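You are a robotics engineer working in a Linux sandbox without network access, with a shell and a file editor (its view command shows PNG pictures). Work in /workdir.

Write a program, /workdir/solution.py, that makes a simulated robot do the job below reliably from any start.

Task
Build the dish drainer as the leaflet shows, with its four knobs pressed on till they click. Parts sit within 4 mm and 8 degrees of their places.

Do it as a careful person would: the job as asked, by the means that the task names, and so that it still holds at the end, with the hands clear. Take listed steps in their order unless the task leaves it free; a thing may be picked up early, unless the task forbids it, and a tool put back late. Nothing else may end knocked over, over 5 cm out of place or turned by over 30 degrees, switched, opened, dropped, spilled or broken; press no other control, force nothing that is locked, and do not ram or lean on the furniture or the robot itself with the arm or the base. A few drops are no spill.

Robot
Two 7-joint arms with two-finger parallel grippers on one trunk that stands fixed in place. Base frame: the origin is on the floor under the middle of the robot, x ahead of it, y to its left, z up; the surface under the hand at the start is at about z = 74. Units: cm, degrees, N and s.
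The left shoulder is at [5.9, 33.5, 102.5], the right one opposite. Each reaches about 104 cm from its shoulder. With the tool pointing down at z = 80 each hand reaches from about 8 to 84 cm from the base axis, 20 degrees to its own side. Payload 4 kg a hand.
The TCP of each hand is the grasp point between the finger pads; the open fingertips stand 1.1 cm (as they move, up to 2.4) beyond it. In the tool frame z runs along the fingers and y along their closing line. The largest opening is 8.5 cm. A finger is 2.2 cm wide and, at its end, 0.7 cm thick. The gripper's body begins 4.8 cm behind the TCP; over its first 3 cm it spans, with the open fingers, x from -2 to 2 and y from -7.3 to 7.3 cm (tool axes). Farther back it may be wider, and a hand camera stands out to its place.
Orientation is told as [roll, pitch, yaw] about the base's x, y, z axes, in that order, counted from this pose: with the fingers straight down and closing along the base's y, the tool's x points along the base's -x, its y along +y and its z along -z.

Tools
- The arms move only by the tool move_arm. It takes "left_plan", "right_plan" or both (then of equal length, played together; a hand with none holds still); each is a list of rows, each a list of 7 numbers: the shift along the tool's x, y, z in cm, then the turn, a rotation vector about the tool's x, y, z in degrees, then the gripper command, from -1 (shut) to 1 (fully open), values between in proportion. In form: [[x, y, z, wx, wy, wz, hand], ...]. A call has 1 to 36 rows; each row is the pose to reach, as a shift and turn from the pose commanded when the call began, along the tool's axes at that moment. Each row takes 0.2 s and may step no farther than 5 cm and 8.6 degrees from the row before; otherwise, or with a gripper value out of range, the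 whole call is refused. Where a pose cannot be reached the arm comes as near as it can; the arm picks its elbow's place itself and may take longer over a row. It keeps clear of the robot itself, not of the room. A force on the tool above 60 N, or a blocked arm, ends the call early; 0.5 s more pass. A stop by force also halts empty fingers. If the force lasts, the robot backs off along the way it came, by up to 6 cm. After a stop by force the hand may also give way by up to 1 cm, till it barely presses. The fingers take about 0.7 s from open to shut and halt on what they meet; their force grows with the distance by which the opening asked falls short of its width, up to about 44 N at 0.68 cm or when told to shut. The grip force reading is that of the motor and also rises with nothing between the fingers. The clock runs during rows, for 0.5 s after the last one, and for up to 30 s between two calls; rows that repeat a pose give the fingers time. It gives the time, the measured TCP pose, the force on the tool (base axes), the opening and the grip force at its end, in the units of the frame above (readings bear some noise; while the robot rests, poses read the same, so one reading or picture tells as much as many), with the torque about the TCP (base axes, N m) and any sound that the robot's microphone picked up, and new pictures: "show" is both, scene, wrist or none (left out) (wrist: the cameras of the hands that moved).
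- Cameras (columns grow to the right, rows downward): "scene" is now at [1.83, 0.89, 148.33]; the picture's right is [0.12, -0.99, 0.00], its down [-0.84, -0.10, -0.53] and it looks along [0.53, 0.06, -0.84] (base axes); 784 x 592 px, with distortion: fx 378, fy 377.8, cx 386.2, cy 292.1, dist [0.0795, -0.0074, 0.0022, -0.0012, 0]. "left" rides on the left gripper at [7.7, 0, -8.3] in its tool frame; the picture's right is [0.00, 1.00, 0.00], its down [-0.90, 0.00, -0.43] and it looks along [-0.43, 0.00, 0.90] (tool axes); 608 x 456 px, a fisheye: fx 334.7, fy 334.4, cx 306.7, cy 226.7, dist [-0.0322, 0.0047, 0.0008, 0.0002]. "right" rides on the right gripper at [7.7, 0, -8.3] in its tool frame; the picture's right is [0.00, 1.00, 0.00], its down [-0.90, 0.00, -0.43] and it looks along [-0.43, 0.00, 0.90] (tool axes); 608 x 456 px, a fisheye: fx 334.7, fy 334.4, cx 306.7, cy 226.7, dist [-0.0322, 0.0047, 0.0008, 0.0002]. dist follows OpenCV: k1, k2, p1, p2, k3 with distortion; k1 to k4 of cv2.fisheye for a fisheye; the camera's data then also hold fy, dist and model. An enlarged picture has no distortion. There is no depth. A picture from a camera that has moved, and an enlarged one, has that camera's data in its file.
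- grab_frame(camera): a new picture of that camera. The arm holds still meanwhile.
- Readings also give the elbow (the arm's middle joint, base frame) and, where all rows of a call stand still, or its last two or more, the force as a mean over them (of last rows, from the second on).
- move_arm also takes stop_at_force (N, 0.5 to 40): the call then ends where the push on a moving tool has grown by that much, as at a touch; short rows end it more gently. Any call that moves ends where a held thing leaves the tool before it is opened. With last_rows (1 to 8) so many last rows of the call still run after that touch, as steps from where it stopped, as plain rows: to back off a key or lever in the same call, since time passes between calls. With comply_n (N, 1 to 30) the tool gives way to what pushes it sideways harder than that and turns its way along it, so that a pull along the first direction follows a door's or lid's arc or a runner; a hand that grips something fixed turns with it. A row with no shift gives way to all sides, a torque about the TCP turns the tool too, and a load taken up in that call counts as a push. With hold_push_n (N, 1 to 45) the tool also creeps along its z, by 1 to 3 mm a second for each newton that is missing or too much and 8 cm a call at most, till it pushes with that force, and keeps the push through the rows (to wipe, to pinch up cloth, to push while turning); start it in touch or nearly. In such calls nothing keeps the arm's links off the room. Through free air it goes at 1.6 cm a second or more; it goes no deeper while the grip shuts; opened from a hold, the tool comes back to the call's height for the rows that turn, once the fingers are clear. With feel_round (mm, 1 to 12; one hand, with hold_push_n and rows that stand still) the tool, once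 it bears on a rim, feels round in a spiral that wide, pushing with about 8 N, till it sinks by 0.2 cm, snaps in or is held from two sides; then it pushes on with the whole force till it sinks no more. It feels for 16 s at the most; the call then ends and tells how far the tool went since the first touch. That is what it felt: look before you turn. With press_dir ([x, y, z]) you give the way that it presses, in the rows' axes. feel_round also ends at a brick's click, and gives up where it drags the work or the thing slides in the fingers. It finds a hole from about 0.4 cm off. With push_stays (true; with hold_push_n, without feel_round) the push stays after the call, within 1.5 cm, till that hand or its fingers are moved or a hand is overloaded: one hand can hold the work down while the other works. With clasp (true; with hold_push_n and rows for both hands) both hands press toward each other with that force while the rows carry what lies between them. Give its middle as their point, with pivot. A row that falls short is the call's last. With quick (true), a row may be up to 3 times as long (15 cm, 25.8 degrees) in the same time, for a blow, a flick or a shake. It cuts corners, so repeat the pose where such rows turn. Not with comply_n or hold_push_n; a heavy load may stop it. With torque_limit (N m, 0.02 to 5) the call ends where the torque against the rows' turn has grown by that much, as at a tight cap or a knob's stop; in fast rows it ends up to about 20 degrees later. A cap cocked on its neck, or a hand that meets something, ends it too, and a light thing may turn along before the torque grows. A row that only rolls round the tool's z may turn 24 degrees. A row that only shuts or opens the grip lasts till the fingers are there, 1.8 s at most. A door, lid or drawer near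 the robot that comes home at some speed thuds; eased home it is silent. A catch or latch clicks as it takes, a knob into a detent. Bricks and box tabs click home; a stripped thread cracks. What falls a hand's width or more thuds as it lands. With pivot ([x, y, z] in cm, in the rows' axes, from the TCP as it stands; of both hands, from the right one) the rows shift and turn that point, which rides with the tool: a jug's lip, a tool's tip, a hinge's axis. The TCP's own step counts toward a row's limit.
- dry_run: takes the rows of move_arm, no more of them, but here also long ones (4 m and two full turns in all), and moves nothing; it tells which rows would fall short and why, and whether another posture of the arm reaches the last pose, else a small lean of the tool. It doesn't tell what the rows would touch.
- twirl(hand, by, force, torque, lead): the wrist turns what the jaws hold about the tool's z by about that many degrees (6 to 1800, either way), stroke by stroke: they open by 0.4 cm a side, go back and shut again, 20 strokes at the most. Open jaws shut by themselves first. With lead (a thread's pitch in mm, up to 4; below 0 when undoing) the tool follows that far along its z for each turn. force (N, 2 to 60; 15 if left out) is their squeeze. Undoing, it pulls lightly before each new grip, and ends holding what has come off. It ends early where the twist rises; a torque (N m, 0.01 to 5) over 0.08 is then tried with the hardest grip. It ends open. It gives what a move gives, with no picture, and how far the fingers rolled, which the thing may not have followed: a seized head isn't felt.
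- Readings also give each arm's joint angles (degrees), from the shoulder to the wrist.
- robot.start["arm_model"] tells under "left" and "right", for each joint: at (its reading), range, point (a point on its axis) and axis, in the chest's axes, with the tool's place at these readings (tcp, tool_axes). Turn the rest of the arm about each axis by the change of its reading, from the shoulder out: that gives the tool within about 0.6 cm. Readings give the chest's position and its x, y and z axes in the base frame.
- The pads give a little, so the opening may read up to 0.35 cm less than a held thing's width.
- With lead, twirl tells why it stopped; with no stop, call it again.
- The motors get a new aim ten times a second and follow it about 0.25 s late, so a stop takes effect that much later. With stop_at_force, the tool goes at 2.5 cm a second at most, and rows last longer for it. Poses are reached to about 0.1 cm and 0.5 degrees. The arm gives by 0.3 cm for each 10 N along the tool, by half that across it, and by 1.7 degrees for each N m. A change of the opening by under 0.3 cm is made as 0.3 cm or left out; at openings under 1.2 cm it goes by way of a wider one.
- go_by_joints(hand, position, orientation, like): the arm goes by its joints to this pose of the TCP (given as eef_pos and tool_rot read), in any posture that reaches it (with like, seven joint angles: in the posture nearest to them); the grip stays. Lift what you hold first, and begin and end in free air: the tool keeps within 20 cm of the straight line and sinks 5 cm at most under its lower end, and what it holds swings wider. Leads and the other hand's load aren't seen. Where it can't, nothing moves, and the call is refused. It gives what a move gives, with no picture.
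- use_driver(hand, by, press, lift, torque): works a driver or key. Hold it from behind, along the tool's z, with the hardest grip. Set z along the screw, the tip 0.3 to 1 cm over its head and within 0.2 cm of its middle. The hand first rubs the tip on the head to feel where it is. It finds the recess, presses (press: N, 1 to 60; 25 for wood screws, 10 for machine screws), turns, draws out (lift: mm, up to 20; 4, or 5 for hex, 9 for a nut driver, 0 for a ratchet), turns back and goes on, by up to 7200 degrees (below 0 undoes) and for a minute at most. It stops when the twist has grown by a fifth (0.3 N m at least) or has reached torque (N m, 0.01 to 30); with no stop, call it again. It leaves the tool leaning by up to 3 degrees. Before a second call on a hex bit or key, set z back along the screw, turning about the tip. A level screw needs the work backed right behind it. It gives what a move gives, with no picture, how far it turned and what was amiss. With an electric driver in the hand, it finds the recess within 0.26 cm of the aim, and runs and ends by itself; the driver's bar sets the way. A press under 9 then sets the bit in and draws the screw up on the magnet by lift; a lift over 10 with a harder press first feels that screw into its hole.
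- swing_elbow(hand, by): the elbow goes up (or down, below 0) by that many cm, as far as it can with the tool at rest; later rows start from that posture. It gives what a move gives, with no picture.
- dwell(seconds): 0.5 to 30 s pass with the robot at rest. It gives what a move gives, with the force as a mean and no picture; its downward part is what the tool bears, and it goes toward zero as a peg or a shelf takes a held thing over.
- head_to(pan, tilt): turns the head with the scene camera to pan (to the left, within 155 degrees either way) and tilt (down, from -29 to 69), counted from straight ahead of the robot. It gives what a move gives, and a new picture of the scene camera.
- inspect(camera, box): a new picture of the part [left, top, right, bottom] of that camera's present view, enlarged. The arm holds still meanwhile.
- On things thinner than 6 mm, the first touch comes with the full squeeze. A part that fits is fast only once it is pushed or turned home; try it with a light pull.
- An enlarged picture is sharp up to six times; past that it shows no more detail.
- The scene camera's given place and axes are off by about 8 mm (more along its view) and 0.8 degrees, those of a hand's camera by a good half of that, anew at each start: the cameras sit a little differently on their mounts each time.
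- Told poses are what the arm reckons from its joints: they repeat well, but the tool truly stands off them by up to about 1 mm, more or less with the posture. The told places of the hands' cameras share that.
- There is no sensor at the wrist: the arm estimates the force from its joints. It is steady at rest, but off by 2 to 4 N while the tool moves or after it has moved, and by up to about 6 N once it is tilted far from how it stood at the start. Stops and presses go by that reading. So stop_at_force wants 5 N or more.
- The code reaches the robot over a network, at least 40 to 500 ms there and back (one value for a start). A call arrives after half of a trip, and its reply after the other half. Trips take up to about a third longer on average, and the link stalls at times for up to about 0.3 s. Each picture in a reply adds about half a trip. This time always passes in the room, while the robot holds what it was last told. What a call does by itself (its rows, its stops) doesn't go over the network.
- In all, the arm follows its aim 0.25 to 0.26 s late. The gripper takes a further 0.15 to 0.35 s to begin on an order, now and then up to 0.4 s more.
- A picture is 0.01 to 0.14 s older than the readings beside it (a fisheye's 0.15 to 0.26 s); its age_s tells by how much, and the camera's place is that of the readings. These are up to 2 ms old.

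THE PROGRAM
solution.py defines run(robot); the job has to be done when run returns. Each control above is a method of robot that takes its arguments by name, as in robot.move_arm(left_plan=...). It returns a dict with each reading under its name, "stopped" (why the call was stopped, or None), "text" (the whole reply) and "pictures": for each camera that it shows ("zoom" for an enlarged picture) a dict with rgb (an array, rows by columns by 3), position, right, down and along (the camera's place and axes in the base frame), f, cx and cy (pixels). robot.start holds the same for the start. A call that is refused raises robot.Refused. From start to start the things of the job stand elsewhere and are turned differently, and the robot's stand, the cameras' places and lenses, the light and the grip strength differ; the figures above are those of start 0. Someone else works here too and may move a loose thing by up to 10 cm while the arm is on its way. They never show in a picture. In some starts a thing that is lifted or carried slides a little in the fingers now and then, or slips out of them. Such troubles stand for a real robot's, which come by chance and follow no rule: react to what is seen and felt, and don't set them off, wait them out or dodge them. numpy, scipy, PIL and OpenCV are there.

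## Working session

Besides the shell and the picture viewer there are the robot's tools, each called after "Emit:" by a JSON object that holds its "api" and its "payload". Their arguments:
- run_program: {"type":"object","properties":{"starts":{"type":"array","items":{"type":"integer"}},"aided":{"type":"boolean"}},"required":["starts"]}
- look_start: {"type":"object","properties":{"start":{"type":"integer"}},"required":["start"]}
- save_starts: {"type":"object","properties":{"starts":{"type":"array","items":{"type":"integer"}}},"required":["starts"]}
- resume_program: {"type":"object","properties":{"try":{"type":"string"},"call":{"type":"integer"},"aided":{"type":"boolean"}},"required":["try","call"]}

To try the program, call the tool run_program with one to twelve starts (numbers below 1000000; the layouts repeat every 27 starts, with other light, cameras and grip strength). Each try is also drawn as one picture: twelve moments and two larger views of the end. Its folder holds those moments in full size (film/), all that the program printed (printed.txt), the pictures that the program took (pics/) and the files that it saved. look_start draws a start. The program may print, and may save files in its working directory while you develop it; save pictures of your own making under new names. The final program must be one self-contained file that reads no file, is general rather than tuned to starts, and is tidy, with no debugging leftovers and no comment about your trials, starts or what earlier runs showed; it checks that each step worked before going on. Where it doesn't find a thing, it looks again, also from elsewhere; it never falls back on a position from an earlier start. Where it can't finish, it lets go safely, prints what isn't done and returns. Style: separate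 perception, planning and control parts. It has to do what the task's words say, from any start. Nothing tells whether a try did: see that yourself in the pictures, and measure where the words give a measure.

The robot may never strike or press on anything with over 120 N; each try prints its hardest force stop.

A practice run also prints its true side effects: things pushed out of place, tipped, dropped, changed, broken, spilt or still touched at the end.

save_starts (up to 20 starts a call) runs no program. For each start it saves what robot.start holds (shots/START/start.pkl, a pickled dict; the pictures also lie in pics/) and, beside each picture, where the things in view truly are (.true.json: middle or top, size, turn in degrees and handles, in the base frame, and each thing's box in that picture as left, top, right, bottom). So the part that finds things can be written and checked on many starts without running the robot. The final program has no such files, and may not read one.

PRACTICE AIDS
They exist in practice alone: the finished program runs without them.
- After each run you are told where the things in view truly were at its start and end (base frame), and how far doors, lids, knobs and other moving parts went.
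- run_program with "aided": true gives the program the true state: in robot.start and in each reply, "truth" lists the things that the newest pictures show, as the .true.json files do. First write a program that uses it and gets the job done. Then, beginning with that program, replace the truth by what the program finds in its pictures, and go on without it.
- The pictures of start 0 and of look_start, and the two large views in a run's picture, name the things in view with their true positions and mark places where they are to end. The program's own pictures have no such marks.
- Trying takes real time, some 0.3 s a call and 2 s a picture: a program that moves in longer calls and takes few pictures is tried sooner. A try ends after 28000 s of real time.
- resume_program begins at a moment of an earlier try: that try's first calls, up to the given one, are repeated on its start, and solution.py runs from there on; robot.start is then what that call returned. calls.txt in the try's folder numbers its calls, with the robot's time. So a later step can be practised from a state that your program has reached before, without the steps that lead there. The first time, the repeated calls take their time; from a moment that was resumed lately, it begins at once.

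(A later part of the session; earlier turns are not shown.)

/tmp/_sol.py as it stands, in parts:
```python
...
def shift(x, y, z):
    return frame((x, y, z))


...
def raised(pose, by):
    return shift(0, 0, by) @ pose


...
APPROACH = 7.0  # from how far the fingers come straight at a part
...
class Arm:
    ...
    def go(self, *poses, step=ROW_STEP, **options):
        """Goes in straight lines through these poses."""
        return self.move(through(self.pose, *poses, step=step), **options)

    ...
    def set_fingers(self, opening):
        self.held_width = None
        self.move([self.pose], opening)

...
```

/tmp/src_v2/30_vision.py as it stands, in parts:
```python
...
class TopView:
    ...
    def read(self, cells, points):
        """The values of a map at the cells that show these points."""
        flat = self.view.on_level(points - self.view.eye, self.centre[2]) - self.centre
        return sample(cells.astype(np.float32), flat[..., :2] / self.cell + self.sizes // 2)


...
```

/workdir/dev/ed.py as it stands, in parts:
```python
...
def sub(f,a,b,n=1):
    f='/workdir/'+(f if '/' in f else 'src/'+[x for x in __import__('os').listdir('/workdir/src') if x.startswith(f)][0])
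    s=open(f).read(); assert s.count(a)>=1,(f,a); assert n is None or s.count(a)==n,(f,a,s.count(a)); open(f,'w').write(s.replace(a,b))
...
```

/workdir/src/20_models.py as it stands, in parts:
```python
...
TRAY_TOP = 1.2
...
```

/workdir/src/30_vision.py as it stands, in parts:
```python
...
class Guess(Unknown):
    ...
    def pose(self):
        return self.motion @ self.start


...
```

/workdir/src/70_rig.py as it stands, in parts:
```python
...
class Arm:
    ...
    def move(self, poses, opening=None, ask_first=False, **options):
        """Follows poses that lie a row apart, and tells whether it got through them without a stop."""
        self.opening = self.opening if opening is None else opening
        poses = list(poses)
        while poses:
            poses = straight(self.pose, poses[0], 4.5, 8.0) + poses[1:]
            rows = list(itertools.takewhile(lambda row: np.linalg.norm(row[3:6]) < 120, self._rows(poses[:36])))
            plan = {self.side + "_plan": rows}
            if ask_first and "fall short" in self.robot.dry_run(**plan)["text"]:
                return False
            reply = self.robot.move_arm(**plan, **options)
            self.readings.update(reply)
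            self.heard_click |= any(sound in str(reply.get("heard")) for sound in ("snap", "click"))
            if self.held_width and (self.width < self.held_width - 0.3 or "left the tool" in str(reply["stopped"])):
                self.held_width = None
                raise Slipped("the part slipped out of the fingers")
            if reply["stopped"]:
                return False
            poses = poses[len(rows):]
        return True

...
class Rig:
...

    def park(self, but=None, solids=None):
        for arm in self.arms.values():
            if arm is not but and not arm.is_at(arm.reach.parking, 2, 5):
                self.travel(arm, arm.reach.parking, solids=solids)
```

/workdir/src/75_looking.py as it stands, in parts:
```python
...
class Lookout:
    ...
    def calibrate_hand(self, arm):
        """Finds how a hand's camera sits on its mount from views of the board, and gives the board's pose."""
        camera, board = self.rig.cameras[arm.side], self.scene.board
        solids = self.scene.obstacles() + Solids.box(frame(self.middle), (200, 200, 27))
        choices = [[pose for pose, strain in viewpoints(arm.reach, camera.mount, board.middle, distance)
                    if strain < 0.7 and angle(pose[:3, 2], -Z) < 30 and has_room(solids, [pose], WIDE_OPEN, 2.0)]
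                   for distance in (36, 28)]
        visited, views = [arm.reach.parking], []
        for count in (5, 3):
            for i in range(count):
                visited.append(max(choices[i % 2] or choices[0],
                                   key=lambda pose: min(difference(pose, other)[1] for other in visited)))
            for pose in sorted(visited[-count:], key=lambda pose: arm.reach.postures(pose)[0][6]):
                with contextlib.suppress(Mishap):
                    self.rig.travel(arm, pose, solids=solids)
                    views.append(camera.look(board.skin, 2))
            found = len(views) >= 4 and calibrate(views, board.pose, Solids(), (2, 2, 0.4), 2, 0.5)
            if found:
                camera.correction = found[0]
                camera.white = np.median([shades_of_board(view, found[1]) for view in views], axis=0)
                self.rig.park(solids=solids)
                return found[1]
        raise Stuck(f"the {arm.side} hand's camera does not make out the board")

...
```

```bash
cd /workdir; cat src/55_grips.py
```

```text
# ======================================================================================
# Planning: grips, stops on the way, viewpoints
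# ======================================================================================

@dataclass(eq=False)
class Grip:
    """A way to hold a part."""
    tool: np.ndarray    # the tool's pose in the part's frame
    anchor: np.ndarray  # the point of the part between the pads
    width: float
    spare: float        # how much wider the fingers open
    cost: float
    firm: bool          # good for putting the part into its seat


def grip(anchor, closing, lean, bite, width, spare, cost=0.0, firm=True, roll=np.eye(3)):
    """Fingers that lean about their closing line and end by the bite beyond the anchor."""
    along, closing = roll @ rotation(lean * closing) @ -Z, roll @ closing
    tool = frame(anchor + (bite - fingertip_reach(width)) * along,
                 np.array([np.cross(closing, along), closing, along]).T)
    return Grip(tool, np.array(anchor, float), width, spare, cost, firm)


def both_leans(table):
    return [(sign * lean, *rest) for lean, *rest in table for sign in {1, -1 if lean else 1}]


def shallow_bite(radius, lean):
    """The deepest bite that leaves a finger's corner above the surface on which a rod lies."""
    return (radius - 0.08 - 1.1 * abs(np.cos(np.radians(lean)))) / abs(np.sin(np.radians(lean)))


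def hoop_grips():
    grips = [grip((0, 0, HOOP_BAR), Y, lean, bite, 1.0, 1.4, abs(roll) / 45 + (bite < 0.9), abs(roll) < 60,
                  rotation(roll * X))
             for roll in (0, 25, -25, 50, -50, 70, -70, 90, -90, 115, -115) for lean in (0, 15, -15, 30, -30)
             for bite in ([0.95, 0.42] if lean == 0 else [0.95])]
    grips += [grip((HOOP_SPAN, 0, 3.6), side * X, lean, bite, 1.0, 1.6, 1.5 + (bite < 0.9), roll=rotation(roll * Z))
              for lean in (45, -45, 60, -60, 90, -90, 120, -120) for side in (1, -1)
              for roll in (0, 30, -30, 60, -60, 90)
              for bite in ([0.9, shallow_bite(0.5, lean)] if roll == 0 else [0.9])]
    return [g for g in grips if has_room(HOOP.solids, [g.tool], g.width + g.spare)]


def cup_grips():
    table = [(0, 7.0, 1.6), (15, 6.6, 1.4), (30, 6.3, 1.3), (45, 5.3, 1.2), (60, 5.0, 1.2), (90, 4.2, 1.2),
             (135, 3.2, 1.2)]
    return [grip(height * Z, Y, lean, bite, 5.6, 1.9, firm=abs(lean) <= 45) for lean, height, bite in both_leans(table)]


def post_grips():
    table = [(0, 6.6, 1.2), (15, 6.5, 1.2), (30, 6.2, 1.1), (45, 5.6, 1.0), (60, 5.0, 1.0), (90, 4.2, 1.0),
             (135, 2.6, 1.0)]
    table += [(lean, 4.4, shallow_bite(0.8, lean)) for lean in (45, 60, 90, 120, 135)]
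    return [grip(height * Z, Y, lean, bite, 1.6, 1.9, cost=float(bite < 0.9))
            for lean, height, bite in both_leans(table)]


def rail_grips():
    table = [(0, 1.0), (0, 0.4), (15, 0.8), (15, 0.15), (30, 0.6)]
    grips = [grip((x, 0, 0.5), Y, lean, bite, 2.4, 1.5, abs(x) / 8 + (bite < 0.5))
             for lean, bite in both_leans(table) for x in (0, 3, -3, 6, -6, 11, -11)]
    return grips + [grip((x, 0, 0.5), Y, 0, 1.0, 1.0, 1.6, 2.0, False, rotation(roll * X))
                    for roll in (90, -90) for x in (0, 5, -5)]


def knob_grips():
    table = [(0, 0.55), (15, 0.45), (35, 0.2), (45, 0.05), (60, 0.5), (75, 0.7), (90, 0.9), (105, 0.7),
             (120, 0.5), (135, 0.05), (145, 0.2), (165, 0.45)]
    grips = [grip(0.9 * Z, Y, lean, bite, 2.2, 1.8, (bite < 0.4) + (bite < 0.1) + 1.5 * (lean != 0), abs(lean) <= 15)
             for lean, bite in both_leans(table) + [(180, 0.55)]]
    grips += [grip(0.9 * Z, Y, lean, -0.35, 2.2, 1.8, 5.0, False) for lean in (0, 180)]
    grips += [grip(height * Z, Y, lean, 0.6, 2.2, 1.8, 3.0, False) for lean in (90, -90) for height in (0, 1.8)]
    return grips + [grip(0.9 * Z, Y, 0, bite, 1.8, 1.8, cost, False, rotation(roll * X)) for roll in (90, -90)
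                    for bite, cost in ((0.6, 2.0), (0.15, 3.0), (-0.25, 4.0), (-0.58, 7.0))]


GRIPS = {HOOP: hoop_grips(), CUP: cup_grips(), POST: post_grips(), RAIL: rail_grips(), KNOB: knob_grips()}
APPROACH = 7.0  # from how far the fingers come straight at a part
LIFT = 2.5      # how far a part is lifted straight out
HOVER = 1.2     # how far a part is held over what it goes into


def equivalents(shape, pose):
    """The poses in which a part looks and fits the same as in this one."""
    if shape is RAIL and pose[2, 2] < -0.5:
        pose = pose @ shift(0, 0, RAIL_THICKNESS) @ turn(X, 180)
    if shape in ROUND and abs(pose[2, 2]) < 0.999:
        pose = pose @ turn(Z, np.degrees(np.arctan2(pose[2, 1], pose[2, 0])))
    return np.array([pose @ turn(Z, spin) for spin in range(0, 360, 15 if shape in ROUND else 180)])


def flat_places(part, scene):
    """Free spots on the table and the trays where a part can be stood or laid down."""
    shape, solids = part.shape, scene.obstacles(part)
    radius = min(shape.radius, 6.0) + 0.7
    grid = [(x, y, TRAY_TOP) for x in range(-12, 13, 3) for y in range(-9, 10, 3)]
    points = [point for tray in scene.trays for point in moved(tray.pose, grid)]
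    points += [point for point, bare in scene.bare_spots if bare > radius + 2.5]
    spots, places = [], []
    for point in points:
        deck, floor = scene.deck_under(point)
        edge = np.vstack([r * ring(radius, 1.0) for r in (radius, radius / 2, 0)]) + (*point[:2], floor + 0.6)
        if (deck is not scene.board and all(np.linalg.norm(point - spot) > 5.5 for spot in spots)
                and solids.distance(edge).min() > 0.5 and all(scene.floor(p) == floor for p in edge[::6])):
            spots.append(point)
            poses = [laid_down(shape, Z, 0, point, floor)] if shape in (CUP, KNOB) else []
            poses += [laid_down(shape, {HOOP: Y, RAIL: Z}.get(shape, X), yaw, point, floor) for yaw in range(0, 360, 45)]
            places += [Place(shape, deck, inverse(deck.pose) @ pose) for pose in poses]
    return places


@dataclass
class Hold:
    """A hand on a part: where the part is, how wide the fingers open, and which way the part can leave."""
    pose: np.ndarray
    opening: float
    way_out: np.ndarray
    depth: float
    cost: float
    blockers: list

    def lift(self, clearance):
        """The shift that takes the part out of what holds it, and so much farther."""
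        return frame(self.way_out * (self.depth + clearance))


@dataclass
class Leg:
    """One carry: a part is taken and set down."""
    part: Part
    place: Place
    side: str
    grip: Grip
    pick: Hold
    put: Hold
    onward: list  # roughly the tool's path from where the fingers come at the part
    cost: float   # of the whole route that begins with this leg


def check_hold(part, pose, place, grip, scene, movable):
    """Whether there is room to bring the hand to a part at this pose and to take the part away."""
    tool = pose @ grip.tool
    depth = place.depth if place else 0.0
    free = [other for other in scene.parts if other is not part and not (depth and other.place)]

    def fit_without(others):
        solids, over = scene.obstacles(part, *others), sum((p.solids for p in free if p not in others), Solids())
        holds = []
        for way, spare in itertools.product([Z] if depth else [Z, -tool[:3, 2]], (grip.spare, grip.spare / 2)):
            lifts = [frame(way * (depth + rise)) for rise in (HOVER, 3.5)]
            if (has_room(solids, [tool @ shift(0, 0, -back) for back in (0, 2, 4, APPROACH)], grip.width + spare)
                    and has_room(solids, [tool] + [lift @ tool for lift in lifts], grip.width)):
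                caught = any(over.distance(moved(lift @ pose, part.shape.skin)).min() < -0.2
                             for lift in [frame(0.4 * way)] + lifts)
                cost = 0.6 * (spare < grip.spare) + 0.6 * (way[2] < 1) + 10 * len(others)
                if not caught:
                    return Hold(pose, grip.width + spare, way, depth, cost, others)
                if not place:
                    holds.append(Hold(pose, grip.width + spare, way, depth, cost + 15, others))
        return holds[0] if holds else None

    hold = fit_without([])
    if hold or not movable or not fit_without(movable):
        return hold
    blockers = list(movable)
    for other in movable:
        if fit_without([p for p in blockers if p is not other]):
            blockers.remove(other)
    return fit_without(blockers)


def rehearse(reach, grip, pick, put, solids):
    """A path on which the arm can do a whole carry, or None."""
    take, leave, back = pick.pose @ grip.tool, put.pose @ grip.tool, shift(0, 0, -APPROACH)
    lifted, hover = pick.lift(LIFT) @ take, put.lift(HOVER) @ leave
    for long_way in (False, True):
        path = (through(take @ back, take, lifted)
                + crossing(reach, lifted, hover, max(lifted[2, 3], hover[2, 3]) + 6, 0, long_way)
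                + through(hover, leave, leave @ back))
        if next(reach.starts_for(take @ back, path, solids), None) is not None:
            return path
    return None


class Planner:
    """Chooses arms, grips and stops on the way that bring a part to a place."""
    LEG_COST, MOST_LEGS, STEEPEST = 4.0, 4, 64.0

    def __init__(self, scene, reaches):
        self.scene, self.reaches = scene, reaches
        self.shunned = []  # (side, tool pose, cost) where things went wrong
        self.efforts = {}

    def effort(self, side, tools):
        """The cost of holding the tool at each of these poses."""
        tilts = angle(tools[..., :3, 2], -Z)
        costs = np.where(tilts < self.STEEPEST, 1.5 * (tilts / 45) ** 2, np.inf)
        costs[np.isfinite(costs)] += self.reaches[side].strain(tools[np.isfinite(costs)])
        return costs

    def hold_costs(self, shape, poses):
        """For each arm and grip, the cost of holding a part at each of its equivalent poses."""
        tools = poses @ np.array([g.tool for g in GRIPS[shape]])[:, None]
        key = shape, poses[0].tobytes()
        if key not in self.efforts:
            self.efforts[key] = np.array([self.effort(side, tools) + [[g.cost / 2] for g in GRIPS[shape]]
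                                          for side in self.reaches], np.float32)
        costs = self.efforts[key].copy()
        for side, tool, cost in self.shunned:
            if np.linalg.norm(tool[:3, 3] - poses[0, :3, 3]) < 15:
                alike = ((tools[..., :3, :3] * tool[:3, :3]).sum((-1, -2)) > 2.9)
                alike &= np.linalg.norm(tools[..., :3, 3] - tool[:3, 3], axis=-1) < 2
                costs[list(self.reaches).index(side), alike] += cost
        return costs.reshape(-1, len(poses))

    def _route(self, costs, tolls, goals):
        """The cheapest way from node 0 to a goal, as its cost and (node, hold) for each pick and put."""
        arrived = np.where(np.arange(len(costs)) == 0, 0.0, np.inf)
        best, layers = (np.inf, []), []
        for _ in range(self.MOST_LEGS):
            taking = arrived[:, None] + costs
            putting = taking.min(0) + costs + self.LEG_COST + tolls[:, None]
            arrived = putting.min(1)
            layers.append((taking.argmin(0), putting.argmin(1)))
            node = goals[np.argmin(arrived[goals])]
            if arrived[node] < best[0]:
                best = (arrived[node], [])
                for sources, holds in reversed(layers):
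                    best[1][:0] = [(sources[holds[node]], holds[node]), (node, holds[node])]
                    node = best[1][0][0]
        return best

    def first_leg(self, part, goals, stops=(), movable=()):
        """The first carry of the cheapest route of a part to one of the goals, or None."""
        shape, grips, places = part.shape, GRIPS[part.shape], [part.place, *stops, *goals]
        poses = np.array([equivalents(shape, pose) for pose in [part.pose] + [place.pose for place in places[1:]]])
        costs = np.array([self.hold_costs(shape, spins) for spins in poses])
        holds = list(itertools.product(self.reaches, grips))
        seats = [node for node, place in enumerate(places) if node and place in self.scene.seats]
        costs[np.ix_(seats, [not g.firm for _, g in holds])] = np.inf
        tolls = 0.02 * sum(np.linalg.norm(poses[:, 0, :2, 3] - poses[end, 0, :2, 3], axis=1) for end in (0, -1))
        cheapest, checked, paths, solids = costs.min(-1), {}, {}, self.scene.obstacles(part)
        while True:
            cost, route = self._route(cheapest, tolls, np.arange(len(places) - len(goals), len(places)))
            route = [(node, hold, np.argmin(costs[node, hold])) for node, hold in route]
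            if not route:
                return None
            end = next((end for end in route if end not in checked), None)
            pair = next((pair for pair in zip(route[::2], route[1::2]) if paths.get(pair) is None), None)
            if end:
                node, hold, spin = end
                checked[end] = check_hold(part, poses[node, spin], places[node], holds[hold][1], self.scene, movable)
                costs[end] += checked[end].cost if checked[end] else np.inf
            elif pair:
                side, chosen = holds[pair[0][1]]
                paths[pair] = rehearse(self.reaches[side], chosen, checked[pair[0]], checked[pair[1]], solids)
                end = max(pair, key=lambda end: costs[end])
                costs[end] += 0 if paths[pair] else np.inf
            else:
                return Leg(part, places[route[1][0]], *holds[route[0][1]], checked[route[0]], checked[route[1]],
                           paths[tuple(route[:2])], cost)
            cheapest[end[:2]] = costs[end[:2]].min()

    def stops(self, part):
        holders = [place for place in self.scene.free_places(part.shape) if not place.pins]
        return holders + flat_places(part, self.scene)

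    def aside(self, part, away_from, distance):
        """The first carry that takes a part to a free rest, or to a flat place well away from some points."""
        places = [place for place in self.stops(part) if place in self.scene.rests or (
            not place.depth and np.linalg.norm((away_from - place.pose[:3, 3])[:, :2], axis=1).min() > distance)]
        return self.first_leg(part, places) if places else None

    def hemmed_in(self, part):
        """Whether the hands could not take this part once the drainer's frame stands."""
        later = copy.copy(self.scene)
        later.parts = later.of_shape(KNOB) + [Part(s.shape, s.pose, s) for s in later.seats if s.shape is not KNOB]
        return Planner(later, self.reaches).aside(part, part.skin, 0) is None

    def blockers(self, part):
        """The fewest parts that have to give way before this one can be taken."""
        movable = [other for other in self.scene.parts if other is not part and not self.scene.is_fast(other)
                   and np.linalg.norm(other.middle - part.middle) < 30]
        leg = self.first_leg(part, self.stops(part), movable=movable)
        return leg.pick.blockers if leg else []

    def next_leg(self, parts, seats):
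        """The next carry toward filling one of these seats, the hardest to reach first; or None."""
        def hardness(seat):
            tools = equivalents(seat.shape, seat.pose) @ GRIPS[seat.shape][0].tool
            return min(9.0, self.effort(nearest, tools).min()) + 0.01 * seat.pose[0, 3] + 0.02 * np.linalg.norm(
                seat.pose[:3, 3] - middle)

        def cheapest(legs):
            return min((leg for leg in legs if leg), key=lambda leg: leg.cost + 2 * bool(leg.part.place), default=None)

        middle = np.mean([part.middle for part in parts], axis=0)
        nearest = min(self.reaches, key=lambda side: np.linalg.norm(self.reaches[side].shoulder - middle))
        for seat in sorted(seats, key=hardness, reverse=True):
            leg = cheapest(self.first_leg(part, [seat]) for part in parts)
            if not leg or leg.cost > 2.5 * self.LEG_COST:
                leg = cheapest(self.first_leg(part, [seat], [s for s in self.stops(part) if s is not seat])
                               for part in parts)
            if leg:
                return leg
        return None


def viewpoints(reach, mount, point, distance):
    """Tool poses within reach from which the hand's camera sees a point from this far, with their strains."""
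    tilts = [0 * X] + [tilt * way for tilt in (22, 44) for way in ring(1, 1)[::2]]
    poses = np.array([tool_pose((0, 0, 0), tilt, heading) for tilt in tilts for heading in range(0, 360, 30)])
    cameras = poses @ mount
    poses[:, :3, 3] = point - distance * cameras[:, :3, :3] @ unit([0, -0.2, 1]) - cameras[:, :3, 3]
    return [(pose, strain) for pose, strain in zip(poses, reach.strain(poses)) if strain < 1.5]


def tip_of(post):
    return moved(post, POST_LENGTH * Z)


def way_in(shape, seated, depth, posts):
    """The poses through which a part goes down into its place, over the pins of these posts as they lean."""
    if shape is KNOB and posts:
        over = frame(tip_of(posts[0]), seated[:3, :3])
        return [raised(over, 0.5), raised(over, -0.4), raised(seated, -0.3)]
    if not posts:
        return [raised(seated, depth + 0.5), raised(seated, -0.4)]
    near, far = sorted((tip_of(post) for post in posts), key=lambda tip: tip @ seated[:3, 0])

    def spanning(hole_over, near_height, far_height):
        along = unit(far + far_height * Z - near - near_height * Z)
        middle = (near + near_height * Z + RAIL_HOLE * along, far + far_height * Z - RAIL_HOLE * along)[hole_over]
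        return frame(middle, rotation(swing(seated[:3, 0], along)) @ seated[:3, :3])

    return [spanning(0, 0.5, 1.4), spanning(0, -0.55, 0.35), spanning(1, -0.55, 0.35), spanning(1, -0.7, -0.6),
            raised(seated, 0.7), raised(seated, -0.4)]
```

```bash
cd /workdir; cat src/50_motion.py; cat dev/lib.py dev/odd.sh dev/build.sh dev/ed.py
```

```text
# ======================================================================================
# Planning: reach, room for the hand, paths
# ======================================================================================

DOWN = np.diag([-1.0, 1.0, -1.0])  # the tool's axes at roll, pitch and yaw 0
ROW_STEP, ROW_TURN = 4.0, 7.0
WIDE_OPEN = 8.5
MAST = Solids.rod((-2, 0, 70), (-2, 0, 145), 4) + Solids.rod((0, 0, 141), (0, 0, 156), 9)


def tool_pose(position, tilt, heading):
    return frame(position, rotation(tilt) @ rotation(heading * Z) @ DOWN)


def ramp(values, start, end):
    """0 up to the start, 1 at the end and endless beyond it."""
    share = np.maximum((values - start) / (end - start), 0)
    return np.where(share > 1, np.inf, share ** 2)


def signed_angle(a, b, about):
    return np.degrees(np.arctan2(dot(np.cross(a, b), about), dot(a, b)))


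def joint_angles(links, hinges):
    """The twists and bends of a chain, from the directions of its four links and five hinges."""
    twists = [signed_angle(a, b, link) for a, b, link in zip(hinges, hinges[1:], links)]
    bends = [signed_angle(a, b, hinge) for a, b, hinge in zip(links, links[1:], hinges[1:])]
    return np.stack([*itertools.chain(*zip(twists, bends)), twists[-1]], -1)


class Reach:
    """An arm's kinematics: which postures reach a pose, and how the joints follow a path."""
    SWIVELS = np.array([15.0, 35.0, -5.0, 55.0])  # how far outward the elbow may stand
    MARGINS = np.array([12, 8, 12, 5, 15, 4, 12])  # kept from the joints' limits
    THICKNESS = 5.5

    def __init__(self, start, side):
        model, chest = start["arm_model"][side], frame(start["chest position"], np.array(start["chest axes"]).T)
        self.at, self.limits = np.array(model["at"]), np.array(model["range"]).T
        self.points, self.axes = moved(chest, model["point"]), unit(model["axis"]) @ chest[:3, :3].T
        self.tool = chest @ frame(model["tcp"], Rotation.from_matrix(np.array(model["tool_axes"]).T).as_matrix())
        links = np.diff([*self.points[1::2], self.tool[:3, 3]], axis=0)
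        self.upper_arm, self.forearm, self.hand = np.linalg.norm(links, axis=1)
        self.shoulder, self.outward = self.points[1], np.sign(self.points[1, 1])
        self.longest = self.upper_arm + self.forearm - 0.7
        self.signs = np.ones(7)
        self.signs[::2] = np.sign(dot(self.axes[::2], np.array([Z, *links])))
        self.offsets = self.at - self.signs * joint_angles(self.axes[::2] * self.signs[::2, None],
                                                           [Y, *self.axes[1::2], self.tool[:3, 1]])
        self.parking = tool_pose((42, 48 * self.outward, 104), -30 * self.outward * X, -90 * self.outward)
        self.body = MAST

    def wrist(self, poses):
        return poses[..., :3, 3] - self.hand * poses[..., :3, 2]

    def chain(self, joints):
        """The tool's pose, and a point and the direction of each joint's axis."""
        turns = np.tile(np.eye(4), (7, 1, 1))
        turns[:, :3, :3] = rotation(self.axes * (joints - self.at)[:, None])
        turns[:, :3, 3] = self.points - dot(turns[:, :3, :3], self.points[:, None])
        turns = np.array(list(itertools.accumulate(turns, np.matmul)))
        return (turns[-1] @ self.tool, dot(turns[:, :3, :3], self.points[:, None]) + turns[:, :3, 3],
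                dot(turns[:, :3, :3], self.axes[:, None]))

    def follow(self, joints, poses):
        """The joint angles at each pose of a path: the robot moves its joints as little as it can."""
        found = []
        for pose in poses:
            for _ in range(2):
                tool, points, axes = self.chain(joints)
                slopes = np.hstack([np.cross(axes, tool[:3, 3] - points) / 30, axes]).T
                miss = [*np.degrees(pose[:3, 3] - tool[:3, 3]) / 30, *rotation_vector(pose[:3, :3] @ tool[:3, :3].T)]
                joints = joints + slopes.T @ np.linalg.solve(slopes @ slopes.T + 1e-5 * np.eye(6), miss)
            found.append(joints)
        return np.array(found)

    def spare(self, postures, solids):
        """What each posture has to spare: to the limits, to straight joints, in elbow height and in room."""
        corners = np.array([[*points[1::2], tool[:3, 3] - 14 * tool[:3, 2]]
                            for tool, points, _ in map(self.chain, postures)])
        spine = np.linspace(corners[:, :-1], corners[:, 1:], 8).reshape(-1, 3)
        gaps = (solids + self.body).distance(spine, 10).reshape(8, -1, 3).min((0, 2)) - self.THICKNESS - 1.5
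        return np.c_[np.minimum(postures - self.limits[0], self.limits[1] - postures) - self.MARGINS,
                     postures[:, [3, 5]] - 12, corners[:, 1, 2] - self.shoulder[2] - 8, gaps]

    def can_take(self, joints, postures, solids):
        """Whether the arm can go on from these joint angles through these postures."""
        spare = self.spare(np.vstack([joints, postures]), solids)
        return (spare[1:] >= np.minimum(spare[0] - 1, 0)).all() and (spare[-1] >= np.minimum(spare[0], 0)).all()

    def can_follow(self, joints, poses, solids):
        return self.can_take(joints, self.follow(joints, poses), solids)

    def starts_for(self, pose, onward, solids):
        """The postures at a pose from which the arm can go onward through further poses."""
        return (joints for joints in self.postures(pose)
                if (self.spare(np.vstack([joints, *self.follow(joints, onward)]), solids) >= 0).all())

    def _postures(self, poses):
        """Rough joint angles and their strain for each pose and swivel."""
        line = (self.wrist(poses) - self.shoulder)[:, None]
        length, way = np.linalg.norm(line, axis=-1, keepdims=True), unit(line)
        along = (self.upper_arm ** 2 - self.forearm ** 2 + length ** 2) / (2 * length)
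        swivels = np.radians(self.SWIVELS)[:, None]
        aside = np.cos(swivels) * unit(Z - way[..., 2:] * way) + np.sin(swivels) * self.outward * unit(np.cross(Z, way))
        elbow = along * way + aside * np.sqrt(np.maximum(self.upper_arm ** 2 - along ** 2, 1))
        links = [Z, unit(elbow), unit(line - elbow), poses[:, None, :3, 2]]
        hinges = [unit(np.cross(a, b)) for a, b in zip(links, links[1:])]
        hinges[0] = np.where(dot(hinges[0], hinges[1])[..., None] < -0.5, -hinges[0], hinges[0])
        joints = (self.offsets + self.signs * joint_angles(links, [Y, *hinges, poses[:, None, :3, 1]]) + 180) % 360 - 180
        margins = np.minimum(joints - self.limits[0], self.limits[1] - joints) - self.MARGINS
        return joints, (ramp(-margins, -np.array([40, 20, 40, 12, 50, 18, 40]), -2).sum(-1)
                        + ramp(-joints[..., 5], -35, -15) + 2 * ramp(length[..., 0], self.longest - 5, self.longest)
                        + 0.15 * np.arange(len(self.SWIVELS)) + np.abs(joints[..., 6]) / 1000)

    def strain(self, poses):
        """How near the arm is to its limits at each pose: 0 at ease, endless out of reach."""
        return self._postures(poses)[1].min(1)

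    def postures(self, pose):
        """Joint angles that put the tool at a pose, the easiest first."""
        joints, strains = (found[0] for found in self._postures(pose[None]))
        return [self.follow(joints[i], [pose])[0] for i in np.argsort(strains) if np.isfinite(strains[i])]

    def solids(self, joints):
        """The arm without its hand."""
        corners = [self.shoulder - 30 * Z, *self.chain(joints)[1][1::2]]
        return sum((Solids.rod(a, b, self.THICKNESS) for a, b in zip(corners, corners[1:])), Solids())

    def leaned_into_reach(self, pose):
        """The pose, leaned about the TCP as far as is needed to bring the wrist within reach."""
        axis = unit(np.cross(pose[:3, 3] - self.shoulder, Z))
        for _ in range(30):
            length = np.linalg.norm(self.wrist(pose) - self.shoulder)
            if 30 <= length <= self.longest:
                break
            pose = frame(pose[:3, 3], rotation(axis if length > 30 else -axis) @ pose[:3, :3])
        return pose


def reaches_of(start):
    """Both arms' kinematics, each keeping clear of the other arm as it stands when parked."""
    reaches = {side: Reach(start, side) for side in ("left", "right")}
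    for reach, other in itertools.permutations(reaches.values()):
        reach.body += (other.solids(other.postures(other.parking)[0])
                       + sum(hand_solids(WIDE_OPEN), Solids()).at(other.parking))
    return reaches


@functools.lru_cache(None)
def hand_points(opening):
    """Points on the hand in the tool frame, the gap that each should keep, and balls that enclose them."""
    skins = [solids.skin(spacing) for solids, spacing in zip(hand_solids(opening), (0.6, 1.0, 2.0, 1.4))]
    points, gaps = np.vstack(skins), np.repeat((0.04, 0.25, 0.9, 0.7), [len(skin) for skin in skins])
    ball = np.unique(points // (5, 4, 3), axis=0, return_inverse=True)[1].ravel()
    centres = np.array([points[ball == i].mean(0) for i in range(ball.max() + 1)])
    radii = np.zeros(len(centres))
    np.maximum.at(radii, ball, np.linalg.norm(points - centres[ball], axis=1) + gaps)
    return points, gaps, ball, centres, radii


def room(solids, pose, opening, load=None, enough=1.0):
    """The least spare gap between the solids and the hand with its load, as far as it is below enough."""
    points, gaps, ball, centres, radii = hand_points(round(opening, 1))
    close = (solids.distance(moved(pose, centres), 6.0) - radii < enough)[ball]
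    spare = [enough]
    if close.any():
        spare.append((solids.distance(moved(pose, points[close]), enough + 1) - gaps[close]).min())
    if load is not None:
        spare.append(solids.distance(moved(pose, load), enough).min())
    return min(spare)


def has_room(solids, poses, opening, spare=0.0):
    return all(room(solids, pose, opening, enough=spare) >= spare for pose in poses)


def straight(start, end, step=ROW_STEP, turn_step=ROW_TURN):
    """Poses from one, not included, to another."""
    way, twist = end[:3, 3] - start[:3, 3], rotation_vector(end[:3, :3] @ start[:3, :3].T)
    count = int(max(np.linalg.norm(way) / step, np.linalg.norm(twist) / turn_step)) + 1
    return [frame(start[:3, 3] + share * way, rotation(share * twist) @ start[:3, :3])
            for share in np.arange(1, count + 1) / count]


def through(start, *corners, step=ROW_STEP):
    return [pose for a, b in zip((start, *corners), corners) for pose in straight(a, b, step)]


def attitude(pose):
    """A tool pose's tilt and heading."""
    tilt = swing(-Z, pose[:3, 2])
    ahead = -rotation(-tilt) @ pose[:3, 0]
    return tilt, np.degrees(np.arctan2(ahead[1], ahead[0]))


def within_reach(reach, start, poses):
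    """A path with the tool leaned where the arm would fall short; its end stays."""
    path = [start]
    for pose in [reach.leaned_into_reach(pose) for pose in poses[:-1]] + [poses[-1]]:
        if max(difference(path[-1], pose)) > 0.02:
            path += straight(path[-1], pose)
    return path[1:] or [poses[-1]]


def crossing(reach, start, end, height, bow, long_way):
    """Poses that go up to a height, across in a bow toward the robot, and down to the end."""
    (tilt, heading), (last_tilt, last_heading) = attitude(start), attitude(end)
    roll = (last_heading - heading + 180) % 360 - 180
    roll -= 360 * np.sign(roll) * long_way
    first, last = (np.array([*pose[:2, 3], max(height, pose[2, 3])]) for pose in (start, end))
    turning = np.hypot(roll, np.linalg.norm(last_tilt - tilt))
    count = int(max((np.linalg.norm(last - first) + 2 * abs(bow)) / ROW_STEP, turning / ROW_TURN) * 1.05) + 1
    across = [tool_pose(first + share * (last - first) - bow * np.sin(np.pi * share) * X,
                        tilt + share * (last_tilt - tilt), heading + share * roll)
              for share in np.arange(1, count + 1) / count]
    return within_reach(reach, start, straight(start, frame(first, start[:3, :3])) + across + straight(across[-1], end))


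def find_path(reach, joints, start, end, solids, opening, load=None, onward=()):
    """The lowest crossing that keeps clear of the solids and lets the arm go onward, or None."""
    around = solids + reach.body
    least = min(room(around, pose, opening, load) for pose in (start, end)) - 0.1
    failures = collections.Counter()

    def is_clear(pose):
        aside = min(np.linalg.norm(pose[:2, 3] - p[:2, 3]) for p in (start, end))
        return room(around, pose, opening, load) >= min(1.0, least + 0.2 * aside)

    for backs, bow, rise, long_way in itertools.product(((0, 0), (0, 8), (8, 0), (8, 8)), (0, 10, -10),
                                                        (0, 2, 4, 7, 10, 14, 19, 26, 34), (False, True)):
        if failures[long_way, bow] < 2:
            first, last = (pose @ shift(0, 0, -back) for pose, back in zip((start, end), backs))
            height = min(start[2, 3], end[2, 3]) + rise
            path = straight(start, first) + crossing(reach, first, last, height, bow, long_way) + straight(last, end)
            if not reach.can_follow(joints, [*path, *onward], Solids()):
                failures[long_way, bow] += 1
            elif (all(is_clear(pose) for a, b in zip([start] + path, path) for pose in straight(a, b, 1.5, 3.0))
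                  and reach.can_follow(joints, path, solids)):
                return path
    return None


def find_swing(reach, joints, start, end, solids, opening, onward=()):
    """A way to a new posture: poses up into free air, postures there, and poses down to the end; or None."""
    around = solids + reach.body

    def climb(posture, pose, back, height):
        clear = pose @ shift(0, 0, -back)
        path = within_reach(reach, pose, through(pose, clear, raised(clear, max(height - clear[2, 3], 0))))
        postures = reach.follow(posture, path)
        least = room(around, pose, opening, enough=0.5) - 0.1
        if reach.can_take(posture, postures, solids) and has_room(around, path, opening, least):
            return path, postures[-1]
        return None

    goals = list(reach.starts_for(end, onward, solids))
    home = reach.postures(reach.parking)[:1]
    for via, height, goal in itertools.product(([], home), (98, 106, 114), goals):
        up, down = (climb(posture, pose, 0, height) or climb(posture, pose, 10, height)
                    for posture, pose in ((joints, start), (goal, end)))
        if up and down:
            corners = [up[1], *via, down[1]]
            stages = [stage for a, b in zip(corners, corners[1:])
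                      for stage in np.linspace(a, b, int(np.abs(b - a).max() / 60) + 2)[1:]]
            sweep = np.vstack([np.linspace(a, b, 9)[1:] for a, b in zip([up[1]] + stages, stages)])
            if (reach.can_take(up[1], sweep, solids)
                    and has_room(around, [reach.chain(posture)[0] for posture in sweep], opening, 2.0)):
                return up[0], stages, down[0][::-1] + [end]
    return None
import glob,sys,json,pickle,time
_src=''.join(open(f).read()+'\n\n' for f in sorted(glob.glob('/workdir/src/*.py')))
open('/tmp/_sol.py','w').write(_src)
exec(compile(_src,'/tmp/_sol.py','exec'))
sys.path.insert(0,'/workdir/dev')
from sheet import sheet
np.set_printoptions(precision=3,suppress=True,linewidth=180)
def told(p):
    u,_,vt=np.linalg.svd(np.array([p['right'],p['down'],p['along']],float).T); return frame(p['position'],u@vt)
def loadpic(f):
    d=json.load(open(f[:-4]+'.json')); d['rgb']=cv2.imread(f)[...,::-1].copy(); return d
def rgb_of(v):
    l,g,w=v.shades.transpose(2,0,1); r=l-g/3+2*w/3
    return np.clip(np.exp(np.dstack([r-2*w,r+g,r]))-12,0,255).astype(np.uint8)
def overlay(v,items,solids=None,scale=1,gain=1.3):
    im=cv2.resize(np.clip(rgb_of(v)*gain,0,255).astype(np.uint8),None,fx=scale,fy=scale,interpolation=cv2.INTER_CUBIC)
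    for k,(s,p) in enumerate(items):
        o=v.visible(s,p,sum((a.solids.at(b) for j,(a,b) in enumerate(items) if j!=k),solids or Solids()))
        for u,c in zip(v.project(o.points),o.cues):
            x,y=np.round((u+.5)*scale-.5).astype(int); im[y,x:x+1+(scale>1)]=[(0,0,255),(255,0,255),(255,255,0),(0,255,255)][c[0]]
    return im
def yaw_of(p): return np.degrees(np.arctan2(p[1,0],p[0,0]))
def show(p): return f'{p[:3,3].round(2)} yaw {yaw_of(p):.1f} tilt {angle(p[:3,2],Z):.1f}'
def loadrun(run):
    out=[]
    for tag,c,pic,pose,rs,truth,arms in pickle.load(open(run+'/data.pkl','rb')):
        S=Solids(rs['poses'],rs['halves'],rs['rounds']); out.append(dict(tag=tag,cam=c,pic=pic,pose=pose,S=S,truth=truth,arms=arms))
    return out
def mkview(d,corr=None): 
    v=View(d['pic'],d['pose']@(corr[d['cam']] if corr else np.eye(4)),d['S']); return v
RUNS=sorted(glob.glob('/workdir/runs/01[012]_*'))
CAL=pickle.load(open('/workdir/dev/cal.pkl','rb'))
KIND={'plate hoop':HOOP,'cutlery cup':CUP,'corner post':POST,'side rail':RAIL,'post knob':KNOB}
HALF={'hoop':4.05,'cup':4.25,'post':5,'rail':.5,'knob':.9}
def tpose(t):
    s=KIND[t['name']]; yaw=t['yaw']+(90 if s is HOOP else 0)
    return s,frame(np.array(t['centre'])-HALF[s.name]*Z,rotation(yaw*Z))
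def bgr(d): return d['pic']['rgb'][...,::-1].copy()
SHAPES={s.name:s for s in (TABLE,BOARD,HOOP_TRAY,POST_TRAY,LEAFLET,HOOP,CUP,POST,RAIL,KNOB)}
class Upk(pickle.Unpickler):
    def persistent_load(s,p): return SHAPES[p[1]] if p[0]=='shape' else None if p[0]=='tap' else globals()[p[1]]
def ldp(run,name): return Upk(open(f'/workdir/runs/{run}/d/{name}.pkl','rb')).load()
def ldv(run,n):
    d=ldp(run,f'v{n}'); d['pic']['rgb']=cv2.imread(f'/workdir/runs/{run}/d/v{n}.jpg')[...,::-1].copy()
    v=View(d['pic'],d['pose'],d['S'],d['white']); v.n,v.cam,v.truth,v.parts,v.rgb=n,d['cam'],d['truth'],d['parts'],d['pic']['rgb']; return v
def ov(v,items=(),solids=None):
    im=v.rgb[...,::-1].copy()
    for k,(s,p) in enumerate(items):
        o=v.visible(s,p,sum((a.solids.at(b) for j,(a,b) in enumerate(items) if j!=k),solids or Solids()))
        for u,c in zip(v.project(o.points),o.cues): cv2.circle(im,tuple(np.round(u).astype(int).tolist()),1,[(0,0,255),(255,0,255),(255,255,0),(0,255,255)][c[0]],-1)
    cv2.putText(im,f'{v.n} {v.cam}',(5,25),0,.8,(0,255,255),2); return im
def out(ims,cols=3,w=400):
    import os
    if os.path.exists('/workdir/dev/o.png'): os.remove('/workdir/dev/o.png')
    sheet(ims,'/workdir/dev/o.png',cols,w)
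#!/bin/bash
# odd.sh run: unusual events only
awk -v a=${2:-0} -v b=${3:-99999} '$1>=a && $1<=b' runs/$1/out.txt | grep -E '!!|confirm = False|insert = False|gone|d0\.0 cost|find |give_up|press_home|make_room|free |Trace|Error|leant|fall short|out of reach|blocked' | sed -E 's/ +/ /g; s/tilt 0\.[0-9] //' | cut -c1-${W:-170}
#!/bin/bash
# build.sh [final | dev "python lines to set CFG"]
cd /workdir
python - "$@" <<'P'
import sys,glob
s='\n\n'.join(open(f).read().rstrip('\n')+'\n' for f in sorted(glob.glob('src/*.py')))
if sys.argv[1]!='final': s+='\n\n'+open('dev/hooks.py').read().replace('#CFG\n',(sys.argv[2] if len(sys.argv)>2 else '')+'\n')
open('solution.py','w').write(s); compile(s,'solution.py','exec')
P
python -m pyflakes solution.py 2>/dev/null | head
import re
def sub(f,a,b,n=1):
    f='/workdir/'+(f if '/' in f else 'src/'+[x for x in __import__('os').listdir('/workdir/src') if x.startswith(f)][0])
    s=open(f).read(); assert s.count(a)>=1,(f,a); assert n is None or s.count(a)==n,(f,a,s.count(a)); open(f,'w').write(s.replace(a,b))
def redef(f,name,new):
    """replace def/class `name` (Class.method ok) by new text; '' deletes"""
    import ast
    f='/workdir/'+(f if '/' in f else 'src/'+[x for x in __import__('os').listdir('/workdir/src') if x.startswith(f)][0])
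    s=open(f).read(); node=ast.parse(s)
    for p in name.split('.'): node=[n for n in node.body if getattr(n,'name',None)==p][0]
    L=s.split('\n'); a=min([node.lineno]+[d.lineno for d in node.decorator_list])-1; b=node.end_lineno
    if not new:
        while b<len(L) and not L[b].strip(): b+=1
    L[a:b]=new.strip('\n').split('\n') if new else []
    open(f,'w').write('\n'.join(L))
```

```bash
cd /workdir; diff /tmp/src_v2/20_models.py src/20_models.py; ls -t dev | head -20; ls -t /tmp/*.py | head
```

```text
28a29
>         self.ends = []
59a61,67
>     def hollow(self, open_end, closed_end, inner, outer):
>         """A dark mouth at one of two heights; one radius lies inside it, the other on its lip."""
>         rings = np.multiply.outer((inner / 2, inner, outer), ring(1, 0.2))
>         face = np.sign(open_end - closed_end) * Z
>         self.ends = [(rings + open_end * Z, face, True), (rings + closed_end * Z, -face, False)]
>         return self
> 
85a94,97
>     @functools.cached_property
>     def thickness(self):
>         return np.ptp(self.skin, axis=0).min()
> 
117,118c129,130
< POST_COLLARS = [(7.0 * (i - 1.5), 8.6) for i in range(4)]
< RAIL_RESTS = [(0, -3.9), (0, -9.7)]
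---
> POST_COLLARS = [(7.0 * (i - 1.5), 9.0) for i in range(4)]
> RAIL_RESTS = [(0, -3.5), (0, -9.3)]
137c149
<     shape = Shape("hoop tray", 0.6).block((0, 0, TRAY_TOP / 2), (27.7, 24.7, TRAY_TOP), WARM)
---
>     shape = Shape("hoop tray", 0.6).block((0, 0, TRAY_TOP / 2), (27.9, 24.9, TRAY_TOP), WARM)
144c156
<     shape = Shape("post tray", 0.6).block((0, 0, TRAY_TOP / 2), (31.6, 24.5, TRAY_TOP), WARM)
---
>     shape = Shape("post tray", 0.6).block((0, 0, TRAY_TOP / 2), (31.9, 24.9, TRAY_TOP), WARM)
148c160
<         shape.block((x, -6.65, (TRAY_TOP + BATTEN_TOP) / 2), (1.0, 9.9, BATTEN_TOP - TRAY_TOP), NONE)
---
>         shape.block((x, -6.25, (TRAY_TOP + BATTEN_TOP) / 2), (1.0, 9.9, BATTEN_TOP - TRAY_TOP), NONE)
178c190
<             .rim((0, 0, CUP_HEIGHT), 2.5, LIGHT, hole=True))
---
>             .rim((0, 0, CUP_HEIGHT), 2.5, LIGHT, hole=True).hollow(CUP_HEIGHT, 0, 2.0, 2.62))
199c211,212
<             .rim((0, 0, 0), 0.55, LIGHT, face=-Z, hole=True, spacing=0.1).chamfer(KNOB_HEIGHT, 0.95))
---
>             .rim((0, 0, 0), 0.55, LIGHT, face=-Z, hole=True, spacing=0.1).chamfer(KNOB_HEIGHT, 0.95)
>             .hollow(0, KNOB_HEIGHT, 0.38, 0.75))
plan_test.py
o.png
stat.py
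odd.sh
hooks.py
ed.py
lib.py
exp3.py
ik0.py
exp2.py
ev.sh
build.sh
t18.py
t19.py
t17.py
t16.py
t15.py
t14.py
cal.pkl
t13.py
/tmp/_sol.py
/tmp/a.py
```

```bash
cd /workdir; cat /tmp/a.py
```

```text
exec(open('/workdir/dev/lib.py').read())
import os,re
r='018_start48'
for n,p in ((263,(67.8,-13.7)),(283,(67.8,-13.7)),(632,None)):
    v=ldv(r,n); k=[q for q in v.parts if q[0] is KNOB]
    for s,q in k:
        S=sum((a.solids.at(b) for a,b in v.parts if b is not q),Solids())
        if v.contains(q[:3,3]): x=refine(KNOB,q,[v],S,.15,.3); print(n,x.support,wrong_ends(KNOB,x.pose,[v],S))
v=ldv('018_start45',429); sc=ldp('018_start45','s434').scene; print([wrong_ends(KNOB,k.pose,[v],Solids()) for k in sc.of_shape(KNOB)])
for r in sorted(glob.glob('/workdir/runs/018_*'))[:6]:
    r=os.path.basename(r); n=min(int(re.findall(r's(\d+).pkl',f)[0]) for f in glob.glob(f'/workdir/runs/{r}/d/s*.pkl')); sc=ldp(r,f's{n}').scene
    T=ldp(r,f'v{n-2}')['truth']+ldp(r,f'v{n-8}')['truth']; s=''; V=[ldv(r,i) for i in (n-8,n-7,n-6)]
    for sh,near in zip((HOOP_TRAY,POST_TRAY),V[1:]):
        tr=find_tray(sh,V[0],np.array([52,2,sc.level]),(38,66)); tr.pose=refine(sh,tr.pose,[near],Solids(),(.2,.2,0),(0,0,.5)).pose
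        for x,nm in ((HOOP,'plate hoop'),(POST,'corner post'),(RAIL,'side rail')):
            e=[min((moved(p.pose,x.middle)-t['centre'] for t in T if t['name']==nm),key=np.linalg.norm) for p in rests_on(tr) if p.shape is x]
            if e: s+=f' {x.name} {np.mean(e,0).round(2)}'
    print(r,s)
```

```bash
cd /workdir; export OMP_NUM_THREADS=1; python - <<'P'
exec(open('/workdir/dev/ed.py').read())
sub('20','(27.9, 24.9, TRAY_TOP)','(27.7, 24.7, TRAY_TOP)')
sub('20','(31.9, 24.9, TRAY_TOP)','(31.6, 24.6, TRAY_TOP)')
P
sed -n '1,2p;8,$p' /tmp/a.py > /tmp/b.py; cat /tmp/b.py | head -4; time python /tmp/b.py
```

```text
exec(open('/workdir/dev/lib.py').read())
import os,re
        if v.contains(q[:3,3]): x=refine(KNOB,q,[v],S,.15,.3); print(n,x.support,wrong_ends(KNOB,x.pose,[v],S))
v=ldv('018_start45',429); sc=ldp('018_start45','s434').scene; print([wrong_ends(KNOB,k.pose,[v],Solids()) for k in sc.of_shape(KNOB)])  File "/tmp/b.py", line 3
    if v.contains(q[:3,3]): x=refine(KNOB,q,[v],S,.15,.3); print(n,x.support,wrong_ends(KNOB,x.pose,[v],S))
IndentationError: unexpected indent

real	0m0.031s
user	0m0.024s
sys	0m0.004s
```

```bash
cd /workdir; export OMP_NUM_THREADS=1; sed -n '1,2p;10,$p' /tmp/a.py > /tmp/b.py; time python /tmp/b.py
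```

```text
018_start1  hoop [-0.09 -0.01 -0.08] post [-0.12  0.2   0.  ] rail [-0.07  0.2   0.  ]
018_start25  hoop [-0.02 -0.   -0.11] post [-0.22  0.13 -0.03] rail [-0.16  0.15 -0.03]
018_start26  hoop [-0.07  0.02 -0.14] post [-0.23  0.25 -0.06] rail [-0.23  0.25 -0.06]
018_start45  hoop [-0.08 -0.06 -0.07] post [-0.2   0.19  0.01] rail [-0.21  0.15  0.01]
018_start48  hoop [-0.01 -0.04 -0.1 ] post [-0.16  0.15 -0.02] rail [-0.15  0.15 -0.02]
018_start60  hoop [-0.08 -0.07 -0.04] post [-0.2   0.08  0.04] rail [-0.21  0.03  0.04]
real	0m18.813s
user	0m17.490s
sys	0m1.006s
```

```bash
cd /workdir; export OMP_NUM_THREADS=1; python - <<'P'
exec(open('/workdir/dev/ed.py').read())
sub('20','(31.6, 24.6, TRAY_TOP)','(31.75, 24.75, TRAY_TOP)')
P
python /tmp/b.py
```

```text
018_start1  hoop [-0.09 -0.01 -0.08] post [0.03 0.12 0.  ] rail [0.08 0.12 0.  ]
018_start25  hoop [-0.02 -0.   -0.11] post [-0.08  0.1  -0.03] rail [-0.02  0.12 -0.03]
018_start26  hoop [-0.07  0.02 -0.14] post [-0.07  0.1  -0.06] rail [-0.07  0.1  -0.06]
018_start45  hoop [-0.08 -0.06 -0.07] post [-0.01  0.05  0.01] rail [-0.01  0.01  0.01]
018_start48  hoop [-0.01 -0.04 -0.1 ] post [ 0.04  0.07 -0.02] rail [ 0.05  0.07 -0.02]
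018_start60  hoop [-0.08 -0.07 -0.04] post [-0.    0.05  0.04] rail [-0.02 -0.    0.04]
```

```bash
cd /workdir; export OMP_NUM_THREADS=1; python - <<'P'
exec(open('/workdir/dev/ed.py').read())
sub('70','''            if ask_first and "fall short" in self.robot.dry_run(**plan)["text"]:
                return False
            reply = self.robot.move_arm(**plan, **options)
''','''            try:
                if ask_first and "fall short" in self.robot.dry_run(**plan)["text"]:
                    return False
                reply = self.robot.move_arm(**plan, **options)
            except self.robot.Refused:
                return False
''')
sub('70','''    def park(self, but=None, solids=None):''','''    def empty_hands(self):
        """Lowers whatever a hand still holds till it bears, and lets it go."""
        for arm in self.arms.values():
            if arm.held_width:
                arm.go(raised(arm.pose, self.scene.level - arm.pose[2, 3]), step=0.5, stop_at_force=8)
                arm.set_fingers(arm.width + 1.5)
                arm.go(arm.pose @ shift(0, 0, -APPROACH))

    def park(self, but=None, solids=None):''')
sub('90','''        with contextlib.suppress(Mishap):
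            self.rig.park()
        undone''','''        for step in (self.rig.empty_hands, self.rig.park):
            with contextlib.suppress(Mishap):
                step()
        undone''')
P
dev/build.sh dev "CFG.update(drops={'hoop':.17,'cup':.35,'post':.2,'rail':.35,'knob':.2},seed=1)"; df -h /workdir | tail -1; du -sh runs
```

```text
/dev/vda        252G   11G   71G  13% /
8.9G	runs
```

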